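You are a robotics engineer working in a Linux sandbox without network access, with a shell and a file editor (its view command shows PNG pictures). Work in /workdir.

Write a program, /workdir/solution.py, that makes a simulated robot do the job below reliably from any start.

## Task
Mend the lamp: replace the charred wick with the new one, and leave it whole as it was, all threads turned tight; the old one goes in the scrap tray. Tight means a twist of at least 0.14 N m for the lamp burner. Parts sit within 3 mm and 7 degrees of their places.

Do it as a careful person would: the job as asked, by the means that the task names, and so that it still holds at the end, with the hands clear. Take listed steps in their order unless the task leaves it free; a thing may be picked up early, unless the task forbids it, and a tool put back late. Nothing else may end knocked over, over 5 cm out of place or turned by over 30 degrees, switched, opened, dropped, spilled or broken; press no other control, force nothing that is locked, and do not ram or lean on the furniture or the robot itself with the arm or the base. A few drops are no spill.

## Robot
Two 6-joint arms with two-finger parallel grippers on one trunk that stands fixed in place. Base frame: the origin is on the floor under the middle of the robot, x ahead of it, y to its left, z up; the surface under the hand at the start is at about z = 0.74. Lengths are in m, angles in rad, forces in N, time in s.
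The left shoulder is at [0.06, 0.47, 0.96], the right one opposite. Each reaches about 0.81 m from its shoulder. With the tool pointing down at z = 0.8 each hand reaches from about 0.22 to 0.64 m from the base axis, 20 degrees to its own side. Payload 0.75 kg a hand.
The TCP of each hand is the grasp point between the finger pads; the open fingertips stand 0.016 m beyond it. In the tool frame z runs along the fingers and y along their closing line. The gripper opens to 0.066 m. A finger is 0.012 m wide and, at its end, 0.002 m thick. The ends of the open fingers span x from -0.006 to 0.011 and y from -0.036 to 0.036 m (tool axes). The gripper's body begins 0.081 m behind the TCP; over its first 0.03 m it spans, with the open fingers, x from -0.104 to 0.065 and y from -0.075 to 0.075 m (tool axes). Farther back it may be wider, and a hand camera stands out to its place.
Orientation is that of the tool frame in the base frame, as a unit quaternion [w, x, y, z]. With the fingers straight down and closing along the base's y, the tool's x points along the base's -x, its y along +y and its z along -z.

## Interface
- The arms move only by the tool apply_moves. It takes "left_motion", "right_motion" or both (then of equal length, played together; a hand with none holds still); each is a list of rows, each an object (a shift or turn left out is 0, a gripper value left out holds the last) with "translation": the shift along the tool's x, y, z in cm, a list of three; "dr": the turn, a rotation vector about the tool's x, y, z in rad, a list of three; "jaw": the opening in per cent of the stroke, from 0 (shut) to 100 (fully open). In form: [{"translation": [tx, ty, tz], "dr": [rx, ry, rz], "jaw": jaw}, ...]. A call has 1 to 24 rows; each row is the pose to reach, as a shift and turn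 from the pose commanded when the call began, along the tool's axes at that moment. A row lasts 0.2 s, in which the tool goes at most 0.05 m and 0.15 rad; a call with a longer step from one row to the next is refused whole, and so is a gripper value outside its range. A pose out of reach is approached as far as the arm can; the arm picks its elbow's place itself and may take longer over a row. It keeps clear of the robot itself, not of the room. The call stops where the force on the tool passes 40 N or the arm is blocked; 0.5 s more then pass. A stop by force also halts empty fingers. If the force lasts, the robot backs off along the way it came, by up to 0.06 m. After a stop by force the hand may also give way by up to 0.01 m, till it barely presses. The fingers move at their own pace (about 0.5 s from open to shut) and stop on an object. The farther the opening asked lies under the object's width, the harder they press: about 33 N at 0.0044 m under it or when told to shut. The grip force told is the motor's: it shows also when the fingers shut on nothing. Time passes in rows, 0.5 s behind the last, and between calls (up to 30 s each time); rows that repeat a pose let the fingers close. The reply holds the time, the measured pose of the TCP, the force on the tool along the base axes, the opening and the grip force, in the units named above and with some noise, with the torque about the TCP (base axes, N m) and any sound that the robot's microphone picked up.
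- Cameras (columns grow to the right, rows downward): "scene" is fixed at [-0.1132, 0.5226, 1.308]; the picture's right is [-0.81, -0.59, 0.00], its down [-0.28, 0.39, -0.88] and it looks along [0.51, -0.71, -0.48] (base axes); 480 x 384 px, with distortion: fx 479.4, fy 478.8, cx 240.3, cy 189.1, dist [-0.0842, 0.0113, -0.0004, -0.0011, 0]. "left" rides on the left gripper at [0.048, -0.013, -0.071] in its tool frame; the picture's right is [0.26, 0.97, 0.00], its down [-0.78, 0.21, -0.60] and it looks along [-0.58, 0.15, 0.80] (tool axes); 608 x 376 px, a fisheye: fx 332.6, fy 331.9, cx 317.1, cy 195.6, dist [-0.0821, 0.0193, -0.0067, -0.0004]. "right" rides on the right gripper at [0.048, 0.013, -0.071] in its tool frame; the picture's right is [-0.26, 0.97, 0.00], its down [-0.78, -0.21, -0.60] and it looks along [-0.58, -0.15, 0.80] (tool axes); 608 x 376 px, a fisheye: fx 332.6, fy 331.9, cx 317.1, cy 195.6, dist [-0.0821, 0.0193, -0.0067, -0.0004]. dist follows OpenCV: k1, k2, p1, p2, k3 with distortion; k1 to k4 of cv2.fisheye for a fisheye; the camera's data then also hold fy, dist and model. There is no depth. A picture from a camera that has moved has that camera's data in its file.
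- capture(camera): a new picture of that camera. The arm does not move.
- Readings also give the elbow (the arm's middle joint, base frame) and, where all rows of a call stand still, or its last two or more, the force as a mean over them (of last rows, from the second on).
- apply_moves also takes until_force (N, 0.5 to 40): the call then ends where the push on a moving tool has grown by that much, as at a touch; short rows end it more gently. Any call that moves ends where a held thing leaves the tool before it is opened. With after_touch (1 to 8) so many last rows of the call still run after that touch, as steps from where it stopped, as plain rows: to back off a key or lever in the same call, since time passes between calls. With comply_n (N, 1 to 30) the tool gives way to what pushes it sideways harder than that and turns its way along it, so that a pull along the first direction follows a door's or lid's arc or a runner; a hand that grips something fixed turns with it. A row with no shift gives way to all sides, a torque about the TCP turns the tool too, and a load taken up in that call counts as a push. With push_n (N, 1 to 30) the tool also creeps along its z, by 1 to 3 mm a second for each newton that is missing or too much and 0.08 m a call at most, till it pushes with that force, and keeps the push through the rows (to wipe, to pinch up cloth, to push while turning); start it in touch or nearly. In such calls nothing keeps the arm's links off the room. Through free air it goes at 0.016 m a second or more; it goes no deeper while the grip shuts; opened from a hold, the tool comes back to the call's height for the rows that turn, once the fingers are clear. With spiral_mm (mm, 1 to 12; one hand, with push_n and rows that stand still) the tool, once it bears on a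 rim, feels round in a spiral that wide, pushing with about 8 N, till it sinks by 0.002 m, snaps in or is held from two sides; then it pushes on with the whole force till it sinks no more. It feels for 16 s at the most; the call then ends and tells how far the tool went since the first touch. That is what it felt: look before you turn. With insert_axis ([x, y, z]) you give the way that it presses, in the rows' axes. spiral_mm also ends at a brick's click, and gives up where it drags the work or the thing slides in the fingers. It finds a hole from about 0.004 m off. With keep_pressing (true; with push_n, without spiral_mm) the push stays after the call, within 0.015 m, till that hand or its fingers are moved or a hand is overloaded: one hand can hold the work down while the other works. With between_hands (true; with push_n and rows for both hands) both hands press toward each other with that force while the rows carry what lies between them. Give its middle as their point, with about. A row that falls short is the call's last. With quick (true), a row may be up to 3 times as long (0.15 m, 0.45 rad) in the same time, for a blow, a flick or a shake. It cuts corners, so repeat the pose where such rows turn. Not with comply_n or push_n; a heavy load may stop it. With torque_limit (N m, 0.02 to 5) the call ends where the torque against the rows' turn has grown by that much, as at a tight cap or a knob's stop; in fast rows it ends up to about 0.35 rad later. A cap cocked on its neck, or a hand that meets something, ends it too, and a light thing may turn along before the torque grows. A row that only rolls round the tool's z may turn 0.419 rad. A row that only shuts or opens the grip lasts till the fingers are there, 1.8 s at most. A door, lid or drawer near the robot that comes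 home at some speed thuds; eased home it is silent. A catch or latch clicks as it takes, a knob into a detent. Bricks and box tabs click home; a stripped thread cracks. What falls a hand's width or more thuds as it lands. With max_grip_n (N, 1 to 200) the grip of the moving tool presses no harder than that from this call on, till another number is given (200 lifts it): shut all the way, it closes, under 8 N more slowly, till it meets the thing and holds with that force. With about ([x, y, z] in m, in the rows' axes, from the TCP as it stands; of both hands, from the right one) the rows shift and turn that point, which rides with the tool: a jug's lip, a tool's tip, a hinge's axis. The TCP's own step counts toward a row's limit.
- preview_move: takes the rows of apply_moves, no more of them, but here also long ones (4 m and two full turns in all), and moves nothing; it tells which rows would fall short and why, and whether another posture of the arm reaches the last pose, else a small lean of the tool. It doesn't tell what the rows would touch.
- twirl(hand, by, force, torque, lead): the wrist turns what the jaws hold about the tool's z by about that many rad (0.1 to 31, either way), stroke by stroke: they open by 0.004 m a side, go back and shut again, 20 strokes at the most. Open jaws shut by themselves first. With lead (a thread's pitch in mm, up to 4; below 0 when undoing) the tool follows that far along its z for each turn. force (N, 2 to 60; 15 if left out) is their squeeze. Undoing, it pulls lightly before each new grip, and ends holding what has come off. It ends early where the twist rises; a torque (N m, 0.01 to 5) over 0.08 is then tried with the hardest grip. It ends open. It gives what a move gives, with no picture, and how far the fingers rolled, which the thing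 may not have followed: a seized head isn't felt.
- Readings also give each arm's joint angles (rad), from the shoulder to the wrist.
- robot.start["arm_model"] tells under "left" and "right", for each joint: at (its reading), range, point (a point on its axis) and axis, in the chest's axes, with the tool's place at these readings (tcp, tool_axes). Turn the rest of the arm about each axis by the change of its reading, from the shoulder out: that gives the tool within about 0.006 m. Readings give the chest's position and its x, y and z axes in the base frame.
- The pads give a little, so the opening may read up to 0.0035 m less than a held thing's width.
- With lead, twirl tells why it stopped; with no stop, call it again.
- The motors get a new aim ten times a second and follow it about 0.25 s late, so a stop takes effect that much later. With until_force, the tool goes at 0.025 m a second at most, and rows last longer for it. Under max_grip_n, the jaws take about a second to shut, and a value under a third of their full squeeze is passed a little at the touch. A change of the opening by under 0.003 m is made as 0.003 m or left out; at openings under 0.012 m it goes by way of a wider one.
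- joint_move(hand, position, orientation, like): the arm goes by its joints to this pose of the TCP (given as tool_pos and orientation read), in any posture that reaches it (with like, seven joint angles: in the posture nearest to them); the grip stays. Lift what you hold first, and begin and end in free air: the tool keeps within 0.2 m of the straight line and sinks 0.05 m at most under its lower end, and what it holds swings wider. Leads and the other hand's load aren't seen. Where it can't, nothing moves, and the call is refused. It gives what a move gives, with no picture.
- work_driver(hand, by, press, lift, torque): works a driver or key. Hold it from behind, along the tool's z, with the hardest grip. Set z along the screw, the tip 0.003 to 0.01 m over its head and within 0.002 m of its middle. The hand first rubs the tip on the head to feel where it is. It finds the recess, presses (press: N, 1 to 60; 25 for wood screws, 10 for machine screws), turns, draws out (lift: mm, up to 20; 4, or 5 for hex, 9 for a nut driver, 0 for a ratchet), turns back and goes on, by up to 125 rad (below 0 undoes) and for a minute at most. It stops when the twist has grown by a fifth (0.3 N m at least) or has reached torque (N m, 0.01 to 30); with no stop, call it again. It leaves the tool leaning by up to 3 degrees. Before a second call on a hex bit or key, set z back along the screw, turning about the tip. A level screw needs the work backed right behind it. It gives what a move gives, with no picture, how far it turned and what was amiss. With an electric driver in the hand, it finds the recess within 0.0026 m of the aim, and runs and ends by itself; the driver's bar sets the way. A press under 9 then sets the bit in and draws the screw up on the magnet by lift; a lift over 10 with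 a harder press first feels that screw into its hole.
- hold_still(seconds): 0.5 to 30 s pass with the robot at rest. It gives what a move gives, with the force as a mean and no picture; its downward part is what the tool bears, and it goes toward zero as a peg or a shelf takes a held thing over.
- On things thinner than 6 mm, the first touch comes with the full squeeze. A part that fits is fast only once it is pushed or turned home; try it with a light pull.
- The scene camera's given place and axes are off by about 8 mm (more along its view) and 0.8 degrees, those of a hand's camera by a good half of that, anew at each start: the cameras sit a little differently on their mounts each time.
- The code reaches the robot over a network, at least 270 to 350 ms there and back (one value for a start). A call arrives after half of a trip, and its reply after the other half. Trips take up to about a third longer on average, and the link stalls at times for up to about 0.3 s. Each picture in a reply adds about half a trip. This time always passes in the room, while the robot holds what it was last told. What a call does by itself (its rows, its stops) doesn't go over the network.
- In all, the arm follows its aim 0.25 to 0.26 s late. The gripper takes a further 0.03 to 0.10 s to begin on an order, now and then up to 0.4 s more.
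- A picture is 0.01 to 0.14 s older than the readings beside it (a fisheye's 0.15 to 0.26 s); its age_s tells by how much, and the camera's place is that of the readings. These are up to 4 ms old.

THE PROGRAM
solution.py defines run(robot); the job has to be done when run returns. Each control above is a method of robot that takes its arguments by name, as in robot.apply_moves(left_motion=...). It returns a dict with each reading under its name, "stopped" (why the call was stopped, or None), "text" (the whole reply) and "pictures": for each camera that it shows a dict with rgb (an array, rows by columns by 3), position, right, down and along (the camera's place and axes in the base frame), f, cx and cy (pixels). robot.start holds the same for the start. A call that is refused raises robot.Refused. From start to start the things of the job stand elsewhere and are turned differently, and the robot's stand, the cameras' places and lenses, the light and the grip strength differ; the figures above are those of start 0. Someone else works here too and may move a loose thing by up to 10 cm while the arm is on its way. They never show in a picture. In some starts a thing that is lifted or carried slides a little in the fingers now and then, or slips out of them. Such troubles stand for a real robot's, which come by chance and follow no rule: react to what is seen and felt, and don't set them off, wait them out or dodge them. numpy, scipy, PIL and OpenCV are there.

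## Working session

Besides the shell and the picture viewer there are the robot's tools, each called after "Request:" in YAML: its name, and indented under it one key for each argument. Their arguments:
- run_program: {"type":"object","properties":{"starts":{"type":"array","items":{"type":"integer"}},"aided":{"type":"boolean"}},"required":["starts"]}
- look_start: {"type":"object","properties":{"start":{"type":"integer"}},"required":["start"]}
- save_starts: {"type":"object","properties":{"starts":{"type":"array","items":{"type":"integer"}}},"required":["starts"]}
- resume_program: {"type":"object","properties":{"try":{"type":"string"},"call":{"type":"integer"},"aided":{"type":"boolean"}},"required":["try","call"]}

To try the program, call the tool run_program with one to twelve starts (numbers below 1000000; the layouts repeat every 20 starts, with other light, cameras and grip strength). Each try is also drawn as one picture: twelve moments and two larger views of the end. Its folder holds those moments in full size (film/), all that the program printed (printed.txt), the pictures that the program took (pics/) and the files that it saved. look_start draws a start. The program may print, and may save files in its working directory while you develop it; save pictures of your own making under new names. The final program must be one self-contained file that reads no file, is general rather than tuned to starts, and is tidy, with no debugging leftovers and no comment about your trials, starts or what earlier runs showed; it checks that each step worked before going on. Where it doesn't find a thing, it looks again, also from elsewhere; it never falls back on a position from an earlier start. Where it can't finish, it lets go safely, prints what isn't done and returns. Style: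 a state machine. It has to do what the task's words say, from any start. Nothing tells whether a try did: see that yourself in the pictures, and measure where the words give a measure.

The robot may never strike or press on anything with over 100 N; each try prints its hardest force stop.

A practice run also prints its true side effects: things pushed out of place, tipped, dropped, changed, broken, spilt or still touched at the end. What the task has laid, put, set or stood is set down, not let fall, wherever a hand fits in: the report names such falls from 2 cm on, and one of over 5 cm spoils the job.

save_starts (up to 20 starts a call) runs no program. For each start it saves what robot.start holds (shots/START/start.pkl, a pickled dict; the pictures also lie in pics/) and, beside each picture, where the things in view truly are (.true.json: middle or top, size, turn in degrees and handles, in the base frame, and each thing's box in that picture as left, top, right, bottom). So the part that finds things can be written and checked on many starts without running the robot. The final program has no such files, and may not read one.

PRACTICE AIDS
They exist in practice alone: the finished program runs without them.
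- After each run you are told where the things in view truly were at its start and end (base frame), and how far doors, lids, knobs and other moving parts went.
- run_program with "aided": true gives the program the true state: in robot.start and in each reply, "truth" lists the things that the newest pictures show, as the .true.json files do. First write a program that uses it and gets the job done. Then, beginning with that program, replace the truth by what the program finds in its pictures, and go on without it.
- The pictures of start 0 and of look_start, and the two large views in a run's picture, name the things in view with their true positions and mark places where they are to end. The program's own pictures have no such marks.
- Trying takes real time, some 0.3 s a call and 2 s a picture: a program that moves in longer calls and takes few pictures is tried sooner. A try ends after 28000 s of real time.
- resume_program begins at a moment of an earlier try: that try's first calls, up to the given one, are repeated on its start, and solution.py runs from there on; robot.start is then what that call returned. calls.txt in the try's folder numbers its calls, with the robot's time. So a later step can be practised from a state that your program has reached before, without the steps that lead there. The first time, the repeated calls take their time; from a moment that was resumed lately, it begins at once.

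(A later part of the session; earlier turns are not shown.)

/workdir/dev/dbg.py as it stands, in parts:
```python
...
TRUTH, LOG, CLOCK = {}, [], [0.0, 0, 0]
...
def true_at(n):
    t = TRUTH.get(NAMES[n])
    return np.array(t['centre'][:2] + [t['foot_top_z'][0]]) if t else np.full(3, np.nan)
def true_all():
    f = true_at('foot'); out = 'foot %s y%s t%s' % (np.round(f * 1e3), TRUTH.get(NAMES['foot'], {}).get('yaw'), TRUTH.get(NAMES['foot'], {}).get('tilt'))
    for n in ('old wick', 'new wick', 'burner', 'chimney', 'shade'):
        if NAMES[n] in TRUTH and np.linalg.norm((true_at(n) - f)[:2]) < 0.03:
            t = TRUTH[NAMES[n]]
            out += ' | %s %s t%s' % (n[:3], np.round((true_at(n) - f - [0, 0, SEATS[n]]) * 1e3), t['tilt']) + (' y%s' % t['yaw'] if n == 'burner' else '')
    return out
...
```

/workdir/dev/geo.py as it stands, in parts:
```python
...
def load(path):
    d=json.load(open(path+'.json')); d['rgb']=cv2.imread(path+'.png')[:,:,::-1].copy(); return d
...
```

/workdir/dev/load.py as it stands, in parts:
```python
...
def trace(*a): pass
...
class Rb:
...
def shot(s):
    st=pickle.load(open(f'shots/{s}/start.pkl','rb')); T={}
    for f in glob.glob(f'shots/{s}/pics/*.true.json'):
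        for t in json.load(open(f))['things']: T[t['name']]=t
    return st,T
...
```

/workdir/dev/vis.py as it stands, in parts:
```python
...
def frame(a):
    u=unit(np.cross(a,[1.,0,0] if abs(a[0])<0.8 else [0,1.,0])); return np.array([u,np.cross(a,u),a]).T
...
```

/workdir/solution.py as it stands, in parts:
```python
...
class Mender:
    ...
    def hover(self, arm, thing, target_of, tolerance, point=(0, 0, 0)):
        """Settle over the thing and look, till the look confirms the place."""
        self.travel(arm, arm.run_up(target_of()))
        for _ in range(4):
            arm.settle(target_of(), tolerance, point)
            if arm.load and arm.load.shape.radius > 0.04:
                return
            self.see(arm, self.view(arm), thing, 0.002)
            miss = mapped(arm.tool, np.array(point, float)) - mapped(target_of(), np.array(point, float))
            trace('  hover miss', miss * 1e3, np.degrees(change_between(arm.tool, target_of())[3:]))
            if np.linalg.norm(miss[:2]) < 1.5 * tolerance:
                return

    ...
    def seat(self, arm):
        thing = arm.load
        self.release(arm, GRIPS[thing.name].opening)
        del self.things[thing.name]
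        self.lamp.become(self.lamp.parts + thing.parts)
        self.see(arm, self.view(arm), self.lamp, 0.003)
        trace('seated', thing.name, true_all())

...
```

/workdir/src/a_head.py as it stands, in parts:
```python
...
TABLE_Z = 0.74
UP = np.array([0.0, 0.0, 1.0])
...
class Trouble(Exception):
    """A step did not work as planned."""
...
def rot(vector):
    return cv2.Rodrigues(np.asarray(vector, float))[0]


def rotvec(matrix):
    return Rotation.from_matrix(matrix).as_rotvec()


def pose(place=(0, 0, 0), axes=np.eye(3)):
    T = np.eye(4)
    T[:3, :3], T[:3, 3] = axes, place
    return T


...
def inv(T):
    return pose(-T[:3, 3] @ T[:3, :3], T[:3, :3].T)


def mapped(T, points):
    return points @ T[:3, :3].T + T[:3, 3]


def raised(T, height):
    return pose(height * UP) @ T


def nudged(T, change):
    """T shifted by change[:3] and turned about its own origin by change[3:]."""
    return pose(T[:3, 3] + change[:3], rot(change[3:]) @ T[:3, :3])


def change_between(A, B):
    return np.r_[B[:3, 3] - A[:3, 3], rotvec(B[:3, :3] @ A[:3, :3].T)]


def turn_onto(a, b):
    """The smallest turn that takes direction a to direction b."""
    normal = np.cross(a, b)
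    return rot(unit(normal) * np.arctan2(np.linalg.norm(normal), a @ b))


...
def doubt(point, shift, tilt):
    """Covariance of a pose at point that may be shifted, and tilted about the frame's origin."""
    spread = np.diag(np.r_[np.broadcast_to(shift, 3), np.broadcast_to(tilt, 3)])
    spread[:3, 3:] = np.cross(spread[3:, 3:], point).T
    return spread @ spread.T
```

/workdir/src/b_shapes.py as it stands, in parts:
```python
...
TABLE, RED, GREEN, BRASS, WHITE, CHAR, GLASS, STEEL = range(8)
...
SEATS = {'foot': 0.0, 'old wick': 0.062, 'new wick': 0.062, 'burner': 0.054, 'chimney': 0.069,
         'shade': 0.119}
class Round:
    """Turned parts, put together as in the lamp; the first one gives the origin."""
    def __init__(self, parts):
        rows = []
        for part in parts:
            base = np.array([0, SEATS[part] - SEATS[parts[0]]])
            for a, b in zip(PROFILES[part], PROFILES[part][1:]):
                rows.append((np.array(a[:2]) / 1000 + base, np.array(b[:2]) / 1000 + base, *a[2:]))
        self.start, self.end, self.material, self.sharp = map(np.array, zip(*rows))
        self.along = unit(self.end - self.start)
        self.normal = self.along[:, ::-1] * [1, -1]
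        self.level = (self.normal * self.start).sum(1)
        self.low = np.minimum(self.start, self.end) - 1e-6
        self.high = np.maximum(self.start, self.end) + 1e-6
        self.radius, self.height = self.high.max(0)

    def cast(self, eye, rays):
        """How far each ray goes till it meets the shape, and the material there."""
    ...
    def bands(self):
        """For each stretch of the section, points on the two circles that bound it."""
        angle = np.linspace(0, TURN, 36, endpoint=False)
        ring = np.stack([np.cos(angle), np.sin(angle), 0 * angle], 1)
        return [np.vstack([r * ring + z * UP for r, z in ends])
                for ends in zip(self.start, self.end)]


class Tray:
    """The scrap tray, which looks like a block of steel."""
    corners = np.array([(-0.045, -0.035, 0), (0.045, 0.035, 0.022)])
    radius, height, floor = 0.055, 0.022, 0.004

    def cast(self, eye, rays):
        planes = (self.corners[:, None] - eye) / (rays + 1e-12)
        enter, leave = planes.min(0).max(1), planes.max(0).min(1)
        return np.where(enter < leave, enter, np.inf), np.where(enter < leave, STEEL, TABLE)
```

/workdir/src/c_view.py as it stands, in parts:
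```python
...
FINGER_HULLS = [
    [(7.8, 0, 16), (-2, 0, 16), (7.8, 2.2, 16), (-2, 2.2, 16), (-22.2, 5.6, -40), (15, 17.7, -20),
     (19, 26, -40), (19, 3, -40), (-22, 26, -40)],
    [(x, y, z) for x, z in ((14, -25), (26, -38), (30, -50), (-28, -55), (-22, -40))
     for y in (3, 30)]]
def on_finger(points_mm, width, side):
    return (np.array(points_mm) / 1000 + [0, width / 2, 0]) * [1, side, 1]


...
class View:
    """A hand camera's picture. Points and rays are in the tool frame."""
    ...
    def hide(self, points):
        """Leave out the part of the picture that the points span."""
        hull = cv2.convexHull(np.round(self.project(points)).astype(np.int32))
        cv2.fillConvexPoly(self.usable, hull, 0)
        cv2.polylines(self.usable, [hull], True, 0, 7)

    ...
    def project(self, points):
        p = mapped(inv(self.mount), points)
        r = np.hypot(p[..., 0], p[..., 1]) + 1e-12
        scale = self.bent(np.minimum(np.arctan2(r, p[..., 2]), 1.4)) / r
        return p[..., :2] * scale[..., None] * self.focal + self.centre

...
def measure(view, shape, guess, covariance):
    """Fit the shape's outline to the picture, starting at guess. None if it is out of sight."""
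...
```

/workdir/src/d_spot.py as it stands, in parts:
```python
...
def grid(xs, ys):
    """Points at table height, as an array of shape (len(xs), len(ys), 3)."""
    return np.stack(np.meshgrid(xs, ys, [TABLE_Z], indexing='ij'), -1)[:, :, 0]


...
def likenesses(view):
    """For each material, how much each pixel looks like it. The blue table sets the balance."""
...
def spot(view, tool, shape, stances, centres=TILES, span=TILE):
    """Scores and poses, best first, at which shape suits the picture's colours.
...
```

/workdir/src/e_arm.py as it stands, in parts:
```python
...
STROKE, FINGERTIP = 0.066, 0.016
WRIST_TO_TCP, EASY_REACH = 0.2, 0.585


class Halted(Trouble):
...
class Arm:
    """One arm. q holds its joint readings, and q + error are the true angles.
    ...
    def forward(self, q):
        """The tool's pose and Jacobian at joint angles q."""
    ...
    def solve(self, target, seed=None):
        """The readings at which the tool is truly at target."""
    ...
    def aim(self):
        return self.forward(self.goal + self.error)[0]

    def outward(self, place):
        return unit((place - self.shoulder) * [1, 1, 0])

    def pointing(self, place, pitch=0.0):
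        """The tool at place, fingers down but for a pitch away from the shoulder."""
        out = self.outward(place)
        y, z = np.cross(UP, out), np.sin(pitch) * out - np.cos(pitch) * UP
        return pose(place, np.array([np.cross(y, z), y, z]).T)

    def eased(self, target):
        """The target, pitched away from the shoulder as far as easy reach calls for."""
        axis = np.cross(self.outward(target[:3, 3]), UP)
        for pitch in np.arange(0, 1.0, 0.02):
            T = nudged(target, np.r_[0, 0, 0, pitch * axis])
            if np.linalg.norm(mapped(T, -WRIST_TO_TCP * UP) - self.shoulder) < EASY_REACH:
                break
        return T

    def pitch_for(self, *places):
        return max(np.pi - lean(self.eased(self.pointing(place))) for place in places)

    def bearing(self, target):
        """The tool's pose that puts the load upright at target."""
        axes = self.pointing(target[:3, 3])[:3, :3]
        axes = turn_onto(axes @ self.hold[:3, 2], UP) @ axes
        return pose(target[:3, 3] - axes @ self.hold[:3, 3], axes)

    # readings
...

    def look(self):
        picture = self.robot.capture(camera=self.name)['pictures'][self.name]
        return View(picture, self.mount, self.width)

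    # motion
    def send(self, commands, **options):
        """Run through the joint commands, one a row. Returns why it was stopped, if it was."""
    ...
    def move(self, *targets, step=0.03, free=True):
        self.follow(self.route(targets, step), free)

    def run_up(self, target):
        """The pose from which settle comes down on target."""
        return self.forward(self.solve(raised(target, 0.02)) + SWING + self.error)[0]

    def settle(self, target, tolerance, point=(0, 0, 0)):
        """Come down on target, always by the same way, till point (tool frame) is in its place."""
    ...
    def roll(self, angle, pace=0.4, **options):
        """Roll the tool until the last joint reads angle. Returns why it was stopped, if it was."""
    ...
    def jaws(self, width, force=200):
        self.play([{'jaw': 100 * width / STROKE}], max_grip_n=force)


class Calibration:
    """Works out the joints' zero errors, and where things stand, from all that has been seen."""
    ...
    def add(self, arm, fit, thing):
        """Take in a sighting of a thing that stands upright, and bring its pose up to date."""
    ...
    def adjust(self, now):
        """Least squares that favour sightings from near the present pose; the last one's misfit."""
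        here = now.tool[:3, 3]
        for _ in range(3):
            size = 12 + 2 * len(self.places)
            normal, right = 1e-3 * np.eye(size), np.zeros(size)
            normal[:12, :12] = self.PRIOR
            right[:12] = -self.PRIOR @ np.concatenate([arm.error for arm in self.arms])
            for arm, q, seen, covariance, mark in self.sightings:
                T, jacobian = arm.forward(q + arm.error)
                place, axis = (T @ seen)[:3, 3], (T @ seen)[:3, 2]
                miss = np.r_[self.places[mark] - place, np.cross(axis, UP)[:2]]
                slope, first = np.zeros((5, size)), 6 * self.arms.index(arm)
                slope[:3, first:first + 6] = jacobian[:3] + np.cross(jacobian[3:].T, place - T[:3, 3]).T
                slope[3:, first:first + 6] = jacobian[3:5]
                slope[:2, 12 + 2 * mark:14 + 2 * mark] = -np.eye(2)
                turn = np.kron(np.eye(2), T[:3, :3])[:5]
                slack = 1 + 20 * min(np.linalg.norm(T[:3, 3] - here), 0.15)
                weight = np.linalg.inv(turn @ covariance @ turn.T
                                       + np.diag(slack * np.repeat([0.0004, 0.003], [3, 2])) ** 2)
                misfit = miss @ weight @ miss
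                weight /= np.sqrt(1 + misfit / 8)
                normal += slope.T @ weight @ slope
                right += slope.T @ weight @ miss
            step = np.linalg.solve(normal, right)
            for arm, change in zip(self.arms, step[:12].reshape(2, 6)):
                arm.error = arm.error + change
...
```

```bash
cd /workdir && python3 - <<'EOF'
exec(open('dev/load.py').read())
st,T=shot(0); a=Arm(Rb(st),'left'); print(a.pivots,a.limits,sep='\n')
print(st['text'][-600:] if 'text' in st else list(st))
EOF
grep -n "seen\|in hand" runs/012_start14/printed.txt | cut -c1-150 | head -70; grep -n "turn\|twist" runs/014_start14/printed.txt | cut -c1-60 | tail -40
```

```text
[[0.06 0.47 0.91]
 [0.06 0.47 0.96]
 [0.12 0.42 1.26]
 [0.28 0.29 1.26]
 [0.35 0.23 1.26]
 [0.35 0.23 1.15]]
[[-3.05  3.05]
 [-1.82  1.22]
 [ 0.03  3.11]
 [-3.05  3.05]
 [-1.83  2.2 ]
 [-3.05  3.05]]
eft_torque: [0.08, -0.01, -0.01]
left_gripper_width: 0.066
left_finger_force: 0.0
left_joint angles: [0.691, 0.07, 0.0, 1.496, 0.002, 1.599, 0.688]
left_elbow: [0.122, 0.419, 1.2549]
right_tool_pos: [0.279, -0.0739, 1.0758]
right_orientation: [-0.005, -0.003, 1.0, -0.01]
right_force: [0.1, 0.7, 0.7]
right_torque: [0.0, -0.01, 0.0]
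right_gripper_width: 0.066
right_finger_force: 0.1
right_joint angles: [1.065, 0.363, 0.0, 1.019, 0.002, 1.782, 1.059]
right_elbow: [0.1391, -0.3279, 1.219]
chest position: [-0.0001, 0.0001, 0.96]
chest axes: [[1.0, -0.0002, 0.0], [0.0002, 1.0, 0.0], [0.0, 0.0, 1.0]]
1:3 8   seen foot 0.443 587 moved [1.67 7.75] res [-0.   -0.02 -0.  ] [-0.    0.04] err [1.67 7.75] mark 0
2:7 13   seen foot 0.452 611 moved [0.3  0.77] res [ 0.06 -0.01  0.12] [-0.04  0.02] err [1.97 8.52] mark 0
6:15 23   seen foot 0.46 360 moved [-0.55  0.39] res [ 0.17 -0.2   0.03] [-0.1   0.12] err [1.41 8.91] mark 0
12:20 31   in hand chimney 0.423 388 [ -0.85  -0.88 112.6 ] [0.62 0.43] moved [-0.63 -0.12  0.55] err [ 0.97  8.44 -0.64]
13:22 34   in hand chimney 0.384 388 [ -0.81  -0.95 112.7 ] [0.59 0.47] moved [ 0.04 -0.07  0.1 ] err [-2.97 10.28 -1.34]
18:31 46   seen foot 0.433 893 moved [-1.28 -0.38] res [ 0.01 -0.01 -0.16] [0.01 0.02] err [0.13 8.53] mark 1
22:39 57   seen foot 0.423 829 moved [-1.06  1.35] res [-0.11  0.08 -0.19] [ 0.1  -0.03] err [-0.93  9.88] mark 1
39:63 109   in hand burner 0.328 547 [-2.24  0.04 23.03] [ 0.58 -0.01] moved [-0.2   0.2  -3.78] err [-0.09  9.75 -0.27]
40:65 112   in hand burner 0.314 544 [-2.73  0.18 23.22] [ 1.1  -0.14] moved [-0.49  0.15  0.19] err [-1.85  6.78  1.16]
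45:74 125   seen foot 0.364 718 moved [ 0.19 -0.27] res [-0.07  0.02  0.1 ] [ 0.17 -0.07] err [-0.74  9.61] mark 2
48:80 132   seen foot 0.355 695 moved [0.01 0.78] res [-0.02  0.05 -0.05] [ 0.22 -0.03] err [-0.73 10.4 ] mark 2
54:85 141   in hand old wick 0.443 168 [-1.06 -0.1  22.35] [0.13 0.37] moved [ 0.39  0.24 -0.23] err [-0.73 10.1  -0.32]
55:87 145   in hand old wick 0.527 168 [-1.05 -0.09 22.31] [0.19 0.37] moved [ 0.01  0.01 -0.04] err [4.69 8.09 2.86]
60:96 158   seen new wick 0.611 149 moved [4.24 9.66] res [-0.21  0.07  0.37] [0.06 0.11] err [4.24 9.66] mark 3
62:100 162   seen new wick 0.585 245 moved [-0.15 -0.49] res [-0.14  0.01  0.27] [0.06 0.01] err [4.09 9.16] mark 3
67:104 168   in hand new wick 0.438 182 [ 1.32  0.02 20.01] [-4.82  0.04] moved [0.02 0.86 1.04] err [ 4.12  9.67 -1.48]
68:107 174   in hand new wick 0.48 181 [ 1.29  0.04 20.11] [-4.87  0.03] moved [-0.03  0.03  0.1 ] err [ 1.75  7.08 -0.58]
69:107 174   seen foot 0.435 532 moved [ 1.25 -1.36] res [ 0.08 -0.08 -0.16] [-0.14  0.16] err [0.52 9.04] mark 4
79:127 199   in hand new wick 0.42 180 [ 1.33  0.09 20.11] [-4.96 -0.05] moved [0.04 0.05 0.  ] err [ 0.71  8.68 -0.25]
80:127 199   seen foot 0.477 365 moved [-0.32  0.4 ] res [-0.03 -0.05 -0.27] [-0.05  0.19] err [0.2  9.44] mark 4
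87:138 213   in hand new wick 0.422 180 [ 1.34  0.09 20.1 ] [-4.96 -0.07] moved [ 0.   -0.   -0.01] err [0.29 8.87 0.21]
88:138 213   seen foot 0.482 366 moved [-0.08  0.07] res [-0.02  0.01 -0.17] [-0.05  0.09] err [0.12 9.52] mark 4
95:145 222   seen foot 0.435 666 moved [0.32 0.19] res [ 0.02 -0.04 -0.26] [0.02 0.08] err [0.44 9.7 ] mark 5
97:149 228   seen burner 0.442 339 moved [ 2.54 -2.59] res [ 0.3  -0.23 -0.3 ] [-0.35  0.34] err [-0.27  5.12] mark 6
107:169 254   not seen burner 0.001
182:254 401   step 0.491 0.52 twist -0.357 lift -0.5 0.05 fo
183:255 402   step 0.466 0.485 twist -0.329 lift -0.1 0.05 f
184:256 403   step 0.441 0.475 twist -0.44 lift -1.0 0.05 fo
185:257 404   step 0.416 0.445 twist -0.345 lift -2.1 0.05 f
186:258 405   step 0.391 0.424 twist -0.47 lift -1.7 0.05 fo
187:259 406   step 0.366 0.393 twist -0.536 lift 0.2 0.05 fo
188:260 408   step 0.341 0.38 twist -0.742 lift 0.6 0.05 foo
189:261 409   step 0.316 0.361 twist -0.697 lift 0.4 0.05 fo
190:262 410   step 0.291 0.332 twist -0.705 lift -0.6 0.05 f
191:263 411   step 0.266 0.312 twist -0.707 lift -0.1 0.05 f
192:264 412   step 0.241 0.281 twist -0.51 lift -1.4 0.05 fo
193:265 413   step 0.216 0.251 twist -0.741 lift 2.1 0.05 fo
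194:266 414   step 0.191 0.232 twist -0.774 lift 0.2 0.05 fo
195:267 415   step 0.166 0.209 twist -0.659 lift 0.1 0.05 fo
196:268 416   step 0.141 0.192 twist -0.673 lift -0.8 0.05 f
197:269 418   step 0.116 0.161 twist -0.679 lift 1.2 0.05 fo
198:270 419   step 0.091 0.136 twist -0.725 lift -0.6 0.05 f
199:271 420   step 0.066 0.105 twist -0.598 lift 2.6 0.05 fo
200:272 421   step 0.041 0.091 twist -0.765 lift 1.2 0.05 fo
201:273 422   step 0.016 0.058 twist -0.699 lift 1.2 0.05 fo
202:274 423   step -0.009 0.023 twist -0.472 lift -2.4 0.05 
203:275 424   step -0.034 0.01 twist -0.694 lift 0.9 0.05 fo
204:276 425   step -0.059 -0.017 twist -0.719 lift 0.9 0.05 
205:277 426   step -0.084 -0.049 twist -0.41 lift -3.1 0.05 
206:278 427   step -0.109 -0.072 twist -0.638 lift 2.1 0.05 
207:279 428   step -0.134 -0.098 twist -0.593 lift 2.1 0.05 
208:280 430   back -0.109 -0.096 twist 0.073 lift 0.6 0.05 f
209:281 431   back -0.084 -0.079 twist 0.197 lift -0.9 0.05 
210:282 432   back -0.059 -0.061 twist 0.31 lift -0.7 0.05 f
211:283 433   back -0.034 -0.04 twist 0.277 lift -0.5 0.05 f
212:284 434   back -0.009 -0.01 twist 0.322 lift -1.0 0.05 f
213:285 435   back 0.016 0.007 twist 0.364 lift 0.1 0.05 foo
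214:286 436   back 0.041 0.038 twist 0.38 lift -0.3 0.05 foo
215:287 437   back 0.066 0.061 twist 0.367 lift 0.0 0.05 foo
216:288 438   back 0.091 0.089 twist 0.337 lift 0.4 0.05 foo
217:289 440   back 0.116 0.112 twist 0.349 lift -0.3 0.05 fo
218:290 441   back 0.141 0.134 twist 0.33 lift 0.6 0.05 foot
219:291 442   back 0.166 0.162 twist 0.28 lift 0.0 0.05 foot
220:292 443   back 0.191 0.187 twist 0.291 lift -0.5 0.05 fo
221:293 444   back 0.216 0.213 twist 0.276 lift -0.2 0.05 fo
```

```bash
cd /workdir && python3 - <<'EOF'
s=open('src/e_arm.py').read()
s=s.replace('''WRIST_TO_TCP, EASY_REACH = 0.2, 0.585
''','''WRIST_TO_TCP, EASY_REACH = 0.2, 0.585
BODY = [(x, y, -0.081) for x in np.linspace(-0.104, 0.065, 8) for y in np.linspace(-0.075, 0.075, 7)]
''')
s=s.replace('''    def pointing(self, place, pitch=0.0):
        """The tool at place, fingers down but for a pitch away from the shoulder."""
        out = self.outward(place)
''','''    def stretch(self, T):
        """How far the wrist would be beyond easy reach with the tool at T."""
        return np.linalg.norm(mapped(T, -WRIST_TO_TCP * UP) - self.shoulder) - EASY_REACH

    def pointing(self, place, pitch=0.0, yaw=0.0):
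        """The tool at place, fingers down but for a pitch away from the shoulder."""
        out = rot(yaw * UP) @ self.outward(place)
''')
s=s.replace('''            if np.linalg.norm(mapped(T, -WRIST_TO_TCP * UP) - self.shoulder) < EASY_REACH:
''','''            if self.stretch(T) < 0:
''')
s=s.replace('''    def bearing(self, target):
        """The tool's pose that puts the load upright at target."""
        axes = self.pointing(target[:3, 3])[:3, :3]
        axes = turn_onto(axes @ self.hold[:3, 2], UP) @ axes
        return pose(target[:3, 3] - axes @ self.hold[:3, 3], axes)
''','''    def bearing(self, place, yaw=0.0):
        """The tool's pose that puts the load upright at place."""
        axes = self.pointing(place, 0, yaw)[:3, :3]
        axes = turn_onto(axes @ self.hold[:3, 2], UP) @ axes
        return pose(place - axes @ self.hold[:3, 3], axes)

    def bulk(self, width):
        """Points all over the hand and its load, in the tool frame."""
        points = [BODY] + [on_finger(hull, width, side) for hull in FINGER_HULLS for side in (-1, 1)]
        if self.load:
            points += [mapped(self.hold, band[::3]) for band in self.load.shape.bands()]
        return np.vstack(points)

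    @property
    def sag(self):
        """How far the tool is held up over its aim."""
        return self.tool[2, 3] - self.aim[2, 3]
''')
s=s.replace('''    def look(self):
        picture = self.robot.capture(camera=self.name)['pictures'][self.name]
        return View(picture, self.mount, self.width)
''','''    def look(self, reply=None):
        reply = reply or self.robot.capture(camera=self.name)
        return View(reply['pictures'][self.name], self.mount, self.width)
''')
s=s.replace('''    def run_up(self, target):''','''    def shift(self, height, step=0.009, free=False):
        self.move(raised(self.aim, height), step=step, free=free)

    def unload(self):
        """Stop pressing down, without drawing the hand up."""
        lead = self.command - self.goal
        goal = self.solve(raised(self.aim, max(0, self.sag) + 0.002))
        if not self.send([goal + lead]):
            self.goal = goal

    def run_up(self, target):''')
s=s.replace('''        here = now.tool[:3, 3]
''','''        here = now.tool
''')
s=s.replace('''                slack = 1 + 20 * min(np.linalg.norm(T[:3, 3] - here), 0.15)
''','''                away = np.linalg.norm(T[:3, 3] - here[:3, 3]) + 0.05 * np.linalg.norm(T - here)
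                slack = 1 + 20 * min(away, 0.15)
''')
open('src/e_arm.py','w').write(s)
s=open('src/b_shapes.py').read()
s=s.replace('''        self.radius, self.height = self.high.max(0)
''','''        self.radius, self.height = self.high.max(0)
        self.section = np.vstack([self.start, (self.start + self.end) / 2])
''')
s=s.replace('''    radius, height, floor = 0.055, 0.022, 0.004
''','''    radius, height, floor = 0.055, 0.022, 0.004
    section = np.array([(radius, height)])
''')
open('src/b_shapes.py','w').write(s)
EOF
cat > src/f_world.py <<'EOF'


# ---------------------------------------------------------------- what is on the table

SURE = 0.23                         # support of a fit from which on a thing counts as seen
CELL = 0.005
CELLS = grid(np.arange(0.1, 0.75, CELL), np.arange(-0.5, 0.5, CELL))
PLATFORM_X, PLATFORM_Z = 0.175, 0.82        # the front upper edge of the robot's own trunk


def distance(points, place):
    return np.linalg.norm(points[..., :2] - place[:2], axis=-1)


class Thing:
    """The tray, or parts that sit on each other. Its pose is None while it is held or lost."""

    def __init__(self, parts):
        self.pose = self.mark = self.last_seen = None
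        self.become(parts)

    def become(self, parts):
        self.parts, self.name = parts, parts[0]
        self.shape = Tray() if self.name == 'tray' else Round(parts)

    @property
    def place(self):
        return self.pose[:3, 3]

    def seat_of(self, name):
        return self.place + (SEATS[name] - SEATS[self.name]) * UP

    def forget(self):
        if self.pose is not None:
            self.last_seen = self.place
        self.pose = self.mark = None


class World:
    """Where the things stand and where the table is bare, as far as the pictures have shown."""

    def __init__(self, arms):
        self.arms, self.calibration, self.glimpses = arms, Calibration(arms), []
        self.lamp = Thing(['foot', 'old wick', 'burner', 'chimney', 'shade'])
        self.tray = Thing(['tray'])
        self.things = [self.lamp, Thing(['new wick']), self.tray]

    def host(self, name):
        return next(thing for thing in self.things if name in thing.parts)

    def standing(self, but=None):
        return [thing for thing in self.things if thing.pose is not None and thing is not but]

    def lost(self):
        loads = [arm.load for arm in self.arms]
        return [thing for thing in self.things if thing.pose is None and thing not in loads]

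    # seeing

    def note_table(self, arm, view):
        self.glimpses.append((arm, arm.q, view, likenesses(view)[TABLE] > 0.5))

    def see(self, arm, view, thing, shift):
        """Measure the thing about where it is thought to be. False if it is not there."""
        if thing is self.tray:
            return self.find_tray(arm, view, [thing.place])
        guess = inv(arm.tool) @ thing.pose
        fit = measure(view, thing.shape, guess, doubt(guess[:3, 3], shift, 4 * shift))
        return self.accept(arm, fit, thing)

    def accept(self, arm, fit, thing):
        if fit is None or fit.support < SURE:
            trace('  not seen', thing.name, fit and fit.support)  #DBG
            return False
        old = thing.place.copy()  #DBG
        self.calibration.add(arm, fit, thing)
        trace('  seen', arm.name[0], thing.name, fit.support, fit.points, 'moved', (thing.place - old)[:2] * 1e3, 'res', ((arm.tool @ fit.pose)[:3, 3] - thing.place) * 1e3, np.degrees((arm.tool @ fit.pose)[:2, 2]), 'err', (thing.place - true_at(thing.name))[:2] * 1e3, 'mark', thing.mark)  #DBG
        return True

    def find(self, arm, view, thing):
        """Search the whole picture for the thing. False if it is not there."""
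        if thing is self.tray:
            return self.find_tray(arm, view, TILES)
        for score, T in spot(view, arm.tool, thing.shape, [pose()])[:3]:
            if score > 0.55:
                trace('  spotted', thing.name, score, T[:2, 3])  #DBG
                fit = measure(view, thing.shape, inv(arm.tool) @ T, doubt(0 * UP, 0.006, 0.05))
                if fit and fit.support > SURE:
                    thing.pose = T
                    return self.accept(arm, fit, thing)
        return False

    def find_tray(self, arm, view, centres):
        best = (0, None)
        turns = np.arange(6) * np.pi / 6
        for span in (TILE, 0.014):
            stances = [pose(axes=rot(turn * UP)) for turn in turns]
            best = max([(0, None)] + spot(view, arm.tool, self.tray.shape, stances, centres, span),
                       key=lambda entry: entry[0])
            if best[1] is None:
                return False
            centres = [best[1][:3, 3]]
            turns = rotvec(best[1][:3, :3])[2] + np.linspace(-0.26, 0.26, 5)
        trace('  tray', arm.name[0], best[0], 'err', (best[1][:3, 3] - true_at('tray'))[:2] * 1e3, 'yaw', np.degrees(rotvec(best[1][:3, :3])[2]) % 180, TRUTH.get('scrap tray', {}).get('yaw', 0) % 180)  #DBG
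        if best[0] > 0.7:
            self.tray.pose = best[1]
        return best[0] > 0.7

    # room

    def room(self):
        """For each cell, how far it lies within the bare table; below zero outside of it."""
        bare = np.zeros(CELLS.shape[:2], np.uint8)
        for arm, q, view, table in self.glimpses:
            tool = arm.forward(q + arm.error)[0]
            i, j = np.moveaxis(np.round(view.project(mapped(inv(tool), CELLS))).astype(int), -1, 0)
            near = np.linalg.norm(CELLS - tool[:3, 3], axis=-1) < 0.5
            bare |= near & table[np.clip(j, 0, len(table) - 1), np.clip(i, 0, table.shape[1] - 1)]
        bare = cv2.medianBlur(bare, 3)
        inside, outside = (cv2.distanceTransform(m, cv2.DIST_L2, 5) for m in (bare, 1 - bare))
        return CELL * (inside - outside)

    def free_spot(self, thing, reaches):
        """A bare place for thing, near the lamp but clear of all; reaches holds (arm, range)."""
        room, radius = self.room(), thing.shape.radius
        cost = distance(CELLS, self.lamp.place) + 5 * (np.maximum(0, radius + 0.03 - room)
                                                       + np.maximum(0, 0.27 - CELLS[..., 0]))
        barred = (room < radius / 2 + 0.015) | (CELLS[..., 0] < 0.24)
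        for other in self.standing(thing):
            gap = distance(CELLS, other.place) - radius - other.shape.radius
            tall = max(thing.shape.height, other.shape.height) > 0.1 and other is not self.lamp
            cost += 4 * np.maximum(0, (0.09 if tall else 0.045) - gap)
            barred |= gap < 0.015
        for arm, limit in reaches:
            cost += 3 * np.maximum(0, distance(CELLS, arm.shoulder) - 0.54)
            barred |= distance(CELLS, arm.shoulder) > limit
        if barred.all():
            raise Trouble(f'no bare place for the {thing.name} is known')
        save_room(room, cost, barred)  #DBG
        return CELLS[~barred][cost[~barred].argmin()]

    def headroom(self, arm, poses):
        """How high the TCP has to be for hand and load to pass over everything at these poses."""
        bulk = arm.bulk(arm.width)
        points = np.vstack([mapped(T, bulk) - T[2, 3] * UP for T in poses])
        tops = np.where(points[:, 0] < PLATFORM_X + 0.015, PLATFORM_Z, TABLE_Z + 0.015)
        for thing in self.standing() + self.lost():
            near = thing.pose is None or distance(points, thing.place) < thing.shape.radius + 0.025
            tops = np.maximum(tops, near * (TABLE_Z + thing.shape.height))
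        return (tops - points[:, 2]).max() + 0.015

    def roomiest(self, arm, poses, width, host=None):
        """The index of the pose that best combines clearance, easy reach and a plain posture."""
        bulk, room = arm.bulk(width), self.room()

        def cost(T):
            points = mapped(T, bulk)
            gaps = [np.maximum(points[:, 0] - PLATFORM_X, points[:, 2] - PLATFORM_Z).min()]
            for thing in self.standing(host):
                radii, heights = thing.shape.section.T[..., None]
                gaps.append(np.maximum(distance(points, thing.place) - radii,
                                       points[:, 2] - TABLE_Z - heights).min())
            ahead = points[:len(BODY)][points[:len(BODY), 0] > T[0, 3]]
            i, j = np.clip((ahead - CELLS[0, 0])[:, :2] / CELL, 0, np.array(room.shape) - 1).T
            slope = (ahead[:, 2] - TABLE_Z + 1.5 * np.maximum(room[i.astype(int), j.astype(int)], -0.1))
            turn = rotvec(T[:3, :3] @ arm.pointing(T[:3, 3])[:3, :3].T)
            return (60 * np.maximum(0, 0.02 - np.array(gaps)).sum()
                    + 10 * max(0, 0.02 - slope.min(initial=1))
                    + 100 * max(0, arm.stretch(raised(T, 0.05)))
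                    + np.linalg.norm(turn * [1, 1, 0.5]))

        return np.argmin([cost(T) for T in poses])
EOF
cat > src/g_job.py <<'EOF'


# ---------------------------------------------------------------- handling things

# Where a part is gripped over its underside, how wide it is there, how far the jaws open for it,
# their force, how far over its seat it comes free, and how far over it it may come to rest.
Grip = namedtuple('Grip', 'height width opening force entry slack')
GRIPS = {'chimney': Grip(0.113, 0.0342, STROKE, 15, 0.014, 0.005),
         'burner': Grip(0.029, 0.052, STROKE, 15, 0.028, 0.007),
         'old wick': Grip(0.024, 0.021, 0.044, 12, 0.030, 0.004),
         'new wick': Grip(0.024, 0.021, 0.044, 12, 0.030, 0.004)}
YAWS = np.linspace(-1.6, 1.6, 9)
MAX_PITCH = 0.45
LOOKOUTS = np.array([(x, y, TABLE_Z) for x in (0.33, 0.47) for y in (-0.22, -0.06, 0.1, 0.28)])


class Hands:
    """Looks at, takes and sets down things; each step raises Trouble if it has not worked."""

    def __init__(self, robot):
        self.arms = [Arm(robot, 'left'), Arm(robot, 'right')]
        self.world = World(self.arms)
        self.out = list(self.arms)          # the arms that are not at rest

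    def holder(self):
        return next((arm for arm in self.arms if arm.load), None)

    def nearest(self, place):
        return min(self.arms, key=lambda arm: distance(place, arm.shoulder))

    # going places

    def travel(self, arm, target):
        """Up, across and down to target, once the other arm is out of the way."""
        for other in set(self.out) - {arm}:
            self.rest(other)
        self.out = [arm]
        self.cross(arm, target)

    def cross(self, arm, target):
        start = arm.aim
        way = [nudged(start, share * change_between(start, target)) for share in np.linspace(0, 1, 25)]
        height = max(start[2, 3], target[2, 3], self.world.headroom(arm, way))
        arm.move(*[arm.eased(raised(T, height - T[2, 3])) for T in (start, target)], target)

    def rest(self, arm):
        self.cross(arm, arm.pointing(arm.shoulder + [0.29, -0.07 * arm.side, 0.08]))

    # looking

    def view(self, arm):
        """Take a picture, and measure anew how the load sits in the fingers."""
        view = arm.look()
        if arm.load:
            self.measure_hold(arm, view)
            for band in arm.load.shape.bands():
                view.hide(mapped(arm.hold, band))
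        self.world.note_table(arm, view)
        return view

    def measure_hold(self, arm, view):
        for scale in (1, 3):
            spread = doubt(arm.hold[:3, 3], scale * np.array([0.002, 0.001, 0.002]),
                           [0.015, 0.04 * scale, 0.01])
            fit = measure(view, arm.load.shape, arm.hold, spread)
            trace('  in hand', arm.load.name, fit and (round(fit.support, 2), fit.pose[:3, 3] * 1e3, np.degrees(fit.pose[:2, 2]), 'moved', change_between(arm.hold, fit.pose)[:3] * 1e3), 'w', arm.width)  #DBG
            if fit and fit.support > SURE:
                arm.hold = fit.pose
                return
        raise Trouble(f'the {arm.load.name} is not to be seen in the fingers')

    def look_down(self, arm, place, height, aside):
        """Look at place with fingers or load at least height over the table, and to one side."""
        out = arm.outward(place)
        place = place + height * UP - aside * arm.side * np.cross(UP, out) - 0.04 * (not arm.load) * out
        place[0] = max(place[0], 0.25)
        target = arm.eased(arm.bearing(place) if arm.load else arm.pointing(place + FINGERTIP * UP))
        target = arm.eased(raised(target, max(0, self.world.headroom(arm, [target]) - target[2, 3])))
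        self.travel(arm, arm.eased(arm.run_up(target)))
        arm.move(target, step=0.009)
        return self.view(arm)

    def look_out(self, place, things):
        arm = self.holder() or self.nearest(place)
        if distance(place, arm.shoulder) < 0.7:
            view = self.look_down(arm, place, 0.15 if arm.load else 0.27, 0.05 * bool(arm.load))
            for thing in things:
                self.world.find(arm, view, thing)

    def search(self, thing):
        """Look for a lost thing from one place after another, first where it was last."""
        places = list(LOOKOUTS)
        if thing.last_seen is not None:
            places = sorted(places + [thing.last_seen], key=lambda p: distance(p, thing.last_seen))
        for place in places:
            if thing.pose is not None:
                break
            self.look_out(np.r_[place[:2], TABLE_Z], self.world.lost())

    def confirm(self, arm, view, thing, shift):
        if not self.world.see(arm, view, thing, shift):
            thing.forget()
            self.world.find(arm, view, thing)
            raise Trouble(f'the {thing.name} is not where it was')

    def inspect(self, arm, thing):
        aside = 0.04 if arm.load else 0.02
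        height = thing.shape.height + 0.025
        if thing is self.world.tray or arm.load and arm.load.name == 'chimney':
            aside, height = 0.13, max(height, 0.1)
        self.confirm(arm, self.look_down(arm, thing.place, height, aside), thing, 0.008)

    def hover(self, arm, thing, target_of, tolerance):
        """Settle at target_of() and look at the thing, till the look confirms its place."""
        point = arm.hold[:3, 3] if arm.load else np.zeros(3)
        for attempt in range(5):
            arm.settle(target_of(), tolerance, point)
            view = self.view(arm)
            if not (arm.load and arm.load.name == 'chimney'):       # the shade hides the lamp
                self.confirm(arm, view, thing, 0.003)
            miss = mapped(arm.tool, point) - mapped(target_of(), point)
            trace('  hover miss', miss * 1e3, np.degrees(change_between(arm.tool, target_of())[3:]))  #DBG
            if np.linalg.norm(miss * [1, 1, 0.3]) < (1.5 + 0.25 * attempt) * tolerance:
                return
        raise Trouble(f'the hand does not come to rest over the {thing.name}')

    # taking

    def grasp(self, arm, name, axes, force):
        """From above the part, close the jaws on it with the tool turned as axes."""
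        grip, thing = GRIPS[name], self.world.host(name)
        rise = Round([name]).height - grip.height + FINGERTIP + 0.008

        def above():
            return pose(thing.seat_of(name) + (grip.height + rise) * UP, axes)

        self.travel(arm, arm.run_up(above()))
        self.hover(arm, thing, above, 0.0007)
        arm.shift(-rise, free=True)
        if arm.sag > 0.004:
            raise Trouble(f'the fingers came down on something at the {name}')
        arm.jaws(0, force)
        trace('closed', name, arm.width, (arm.tool[:3, 3] - above()[:3, 3] + rise * UP) * 1e3, 'lift', arm.lift, true_all())  #DBG
        if not self.grips(arm, name):
            raise Trouble(f'the fingers missed the {name}')

    def grips(self, arm, name):
        return abs(arm.width - GRIPS[name].width + 0.002) < 0.003

    def let_go(self, arm, opening):
        """Take the weight off, open the jaws and draw them up."""
        arm.unload()
        arm.jaws(opening)
        arm.shift(0.035, 0.012, free=True)

    def pick(self, name, goal):
        """Take a part with the hand, and the pitch, that best suit both its place and the goal."""
        grip, thing = GRIPS[name], self.world.host(name)
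        ends = [place + (grip.height + 0.055) * UP for place in (thing.seat_of(name), goal)]
        arm = min(self.arms, key=lambda arm: arm.pitch_for(*ends))
        pitch = arm.pitch_for(*ends)
        if pitch > MAX_PITCH:
            arm, pitch = self.nearest(thing.place), 0.25
        arm.jaws(grip.opening)
        self.inspect(arm, thing)
        poses = [arm.pointing(thing.seat_of(name) + grip.height * UP, p, yaw)
                 for p in np.arange(pitch, 0.7, 0.05) for yaw in YAWS]
        axes = poses[self.world.roomiest(arm, poses, grip.opening, thing)][:3, :3]
        trace('pick', name, arm.name, 'least pitch', pitch, 'turn', rotvec(axes @ arm.pointing(thing.place)[:3, :3].T))  #DBG
        self.grasp(arm, name, axes, grip.force)
        self.lift(arm, name)
        return arm

    def lift(self, arm, name):
        """Lift the gripped part, with what sits on it, and see that nothing else comes along."""
        lamp, thing = self.world.lamp, self.world.host(name)
        arm.hold = inv(arm.tool) @ pose(thing.seat_of(name))
        if thing is lamp:
            thing = Thing(lamp.parts[lamp.parts.index(name):])
            thing.last_seen, lamp.mark = lamp.place, None
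            lamp.become(lamp.parts[:lamp.parts.index(name)])
            self.world.things.append(thing)
            arm.load = thing
            arm.shift(0.012, 0.006)
            if name != 'chimney':
                self.check_left_behind(arm)
            arm.shift(GRIPS[name].entry - 0.005, 0.006)
        else:
            thing.forget()
            arm.load = thing
            arm.shift(0.015, 0.006)
        trace('lifted', name, true_all())  #DBG
        self.view(arm)

    def check_left_behind(self, arm):
        lamp, view = self.world.lamp, self.view(arm)
        guess = inv(arm.tool) @ raised(lamp.pose, 0.005)
        fit = measure(view, lamp.shape, guess, doubt(guess[:3, 3], [0.003, 0.003, 0.005], 0.01))
        trace('  left behind', fit and (fit.support, ((arm.tool @ fit.pose)[:3, 3] - lamp.place) * 1e3))  #DBG
        if fit and fit.support > SURE and (arm.tool @ fit.pose)[2, 3] > TABLE_Z + 0.006:
            self.lower(arm, 0.008)
            self.leave_on_lamp(arm)
            raise Trouble(f'the lamp came up with the {lamp.parts[-1]}')

    def fetch(self, name, goal):
        """Get the part into a hand that reaches goal, passing it over the table if need be."""
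        for _ in range(3):
            arm = self.holder() or self.pick(name, goal)
            if arm.stretch(arm.bearing(goal + 0.04 * UP)) < 0.01:
                return arm
            other, = set(self.arms) - {arm}
            self.park(arm, (other, 0.64))
        raise Trouble(f'the place for the {name} is out of reach')

    # setting down

    def lower(self, arm, *steps):
        """Lower the load by the steps, then bit by bit, till it is borne; gives its height then."""
        for step in steps + (0.003,) * 5:
            arm.shift(-step, 0.005)
            height = (arm.tool @ arm.hold)[2, 3] - TABLE_Z
            trace('  lower', step * 1e3, 'height', height * 1e3, 'off', (arm.tool - arm.aim)[:3, 3] * 1e3, 'lift', arm.lift, true_all())  #DBG
            if arm.sag > 0.0025:
                return height
        raise Trouble(f'nothing bears the {arm.load.name}')

    def best_yaw(self, arm, place, host=None):
        poses = [arm.bearing(place, yaw) for yaw in YAWS]
        return YAWS[self.world.roomiest(arm, poses, GRIPS[arm.load.name].opening, host)]

    def put_down(self, arm, place, opening, host=None):
        thing, yaw = arm.load, self.best_yaw(arm, place, host)
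        trace('put down', thing.name, place, 'yaw', yaw)  #DBG
        self.travel(arm, arm.bearing(place + 0.035 * UP, yaw))
        self.view(arm)
        arm.move(arm.bearing(place + 0.025 * UP, yaw), arm.bearing(place + 0.007 * UP, yaw), step=0.009)
        if self.lower(arm, 0.005) > place[2] - TABLE_Z + 0.006:
            raise Trouble(f'something is in the way of the {thing.name}')
        thing.pose = pose(np.r_[(arm.tool @ arm.hold)[:2, 3], place[2]])
        arm.load = None
        self.let_go(arm, opening)
        self.confirm(arm, self.view(arm), thing, 0.003)

    def park(self, arm, *reaches):
        """Set the load down on the bare table, where the (arm, range) pairs reach it too."""
        own = (arm, EASY_REACH - 0.015 - WRIST_TO_TCP * arm.hold[0, 2])
        place = self.world.free_spot(arm.load, reaches + (own,))
        self.put_down(arm, place, GRIPS[arm.load.name].opening)

    def fit(self, name):
        """Set the part on the lamp, in its seat."""
        lamp, grip = self.world.lamp, GRIPS[name]
        arm = self.fetch(name, lamp.seat_of(name) + grip.entry * UP)
        self.inspect(arm, lamp)
        yaw = self.best_yaw(arm, lamp.seat_of(name), lamp)

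        def above():
            return arm.bearing(lamp.seat_of(name) + (grip.entry + 0.005) * UP, yaw)

        self.travel(arm, arm.run_up(above()))
        self.hover(arm, lamp, above, 0.0008 if name == 'chimney' else 0.00045)
        trace('insert', name, 'yaw', yaw, true_all())  #DBG
        lamp.mark = None
        if self.lower(arm, 0.010, grip.entry - 0.002 - grip.slack) > SEATS[name] + grip.slack:
            arm.shift(grip.entry + 0.01)
            raise Trouble(f'the {name} does not go into its seat')
        self.leave_on_lamp(arm)
        self.confirm(arm, self.view(arm), lamp, 0.003)
        trace('seated', name, true_all())  #DBG

    def leave_on_lamp(self, arm):
        thing, arm.load = arm.load, None
        self.world.join(thing)
        self.let_go(arm, GRIPS[thing.name].opening)

    # the burner's thread

    def take_burner(self, arm, roll, force):
        """Grip the burner on the lamp from straight above, the wrist rolled to about roll."""
        plain = arm.pointing(self.world.lamp.place)
        arm.roll(roll)
        axes = arm.pointing(self.world.lamp.place, 0, roll)[:3, :3]
        self.grasp(arm, 'burner', axes, force)
EOF
python3 - <<'EOF'
import os
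os.chdir('/workdir')
exec(open('dev/load.py').read())
st,T=shot(0)
for h in ('left','right'):
    a=Arm(Rb(st),h)
    for y in (0,.5): print(h,y,a.solve(a.pointing(np.array([.4,0,.85]),0,y)))
EOF
```

```text
left 0 [ 0.94  0.97  0.69 -0.    1.47 -0.  ]
left 0.5 [0.94 0.97 0.69 0.   1.47 0.5 ]
right 0 [ 0.94  0.97  0.69 -0.    1.47 -0.  ]
right 0.5 [ 0.94  0.97  0.69 -0.    1.47 -0.5 ]
```

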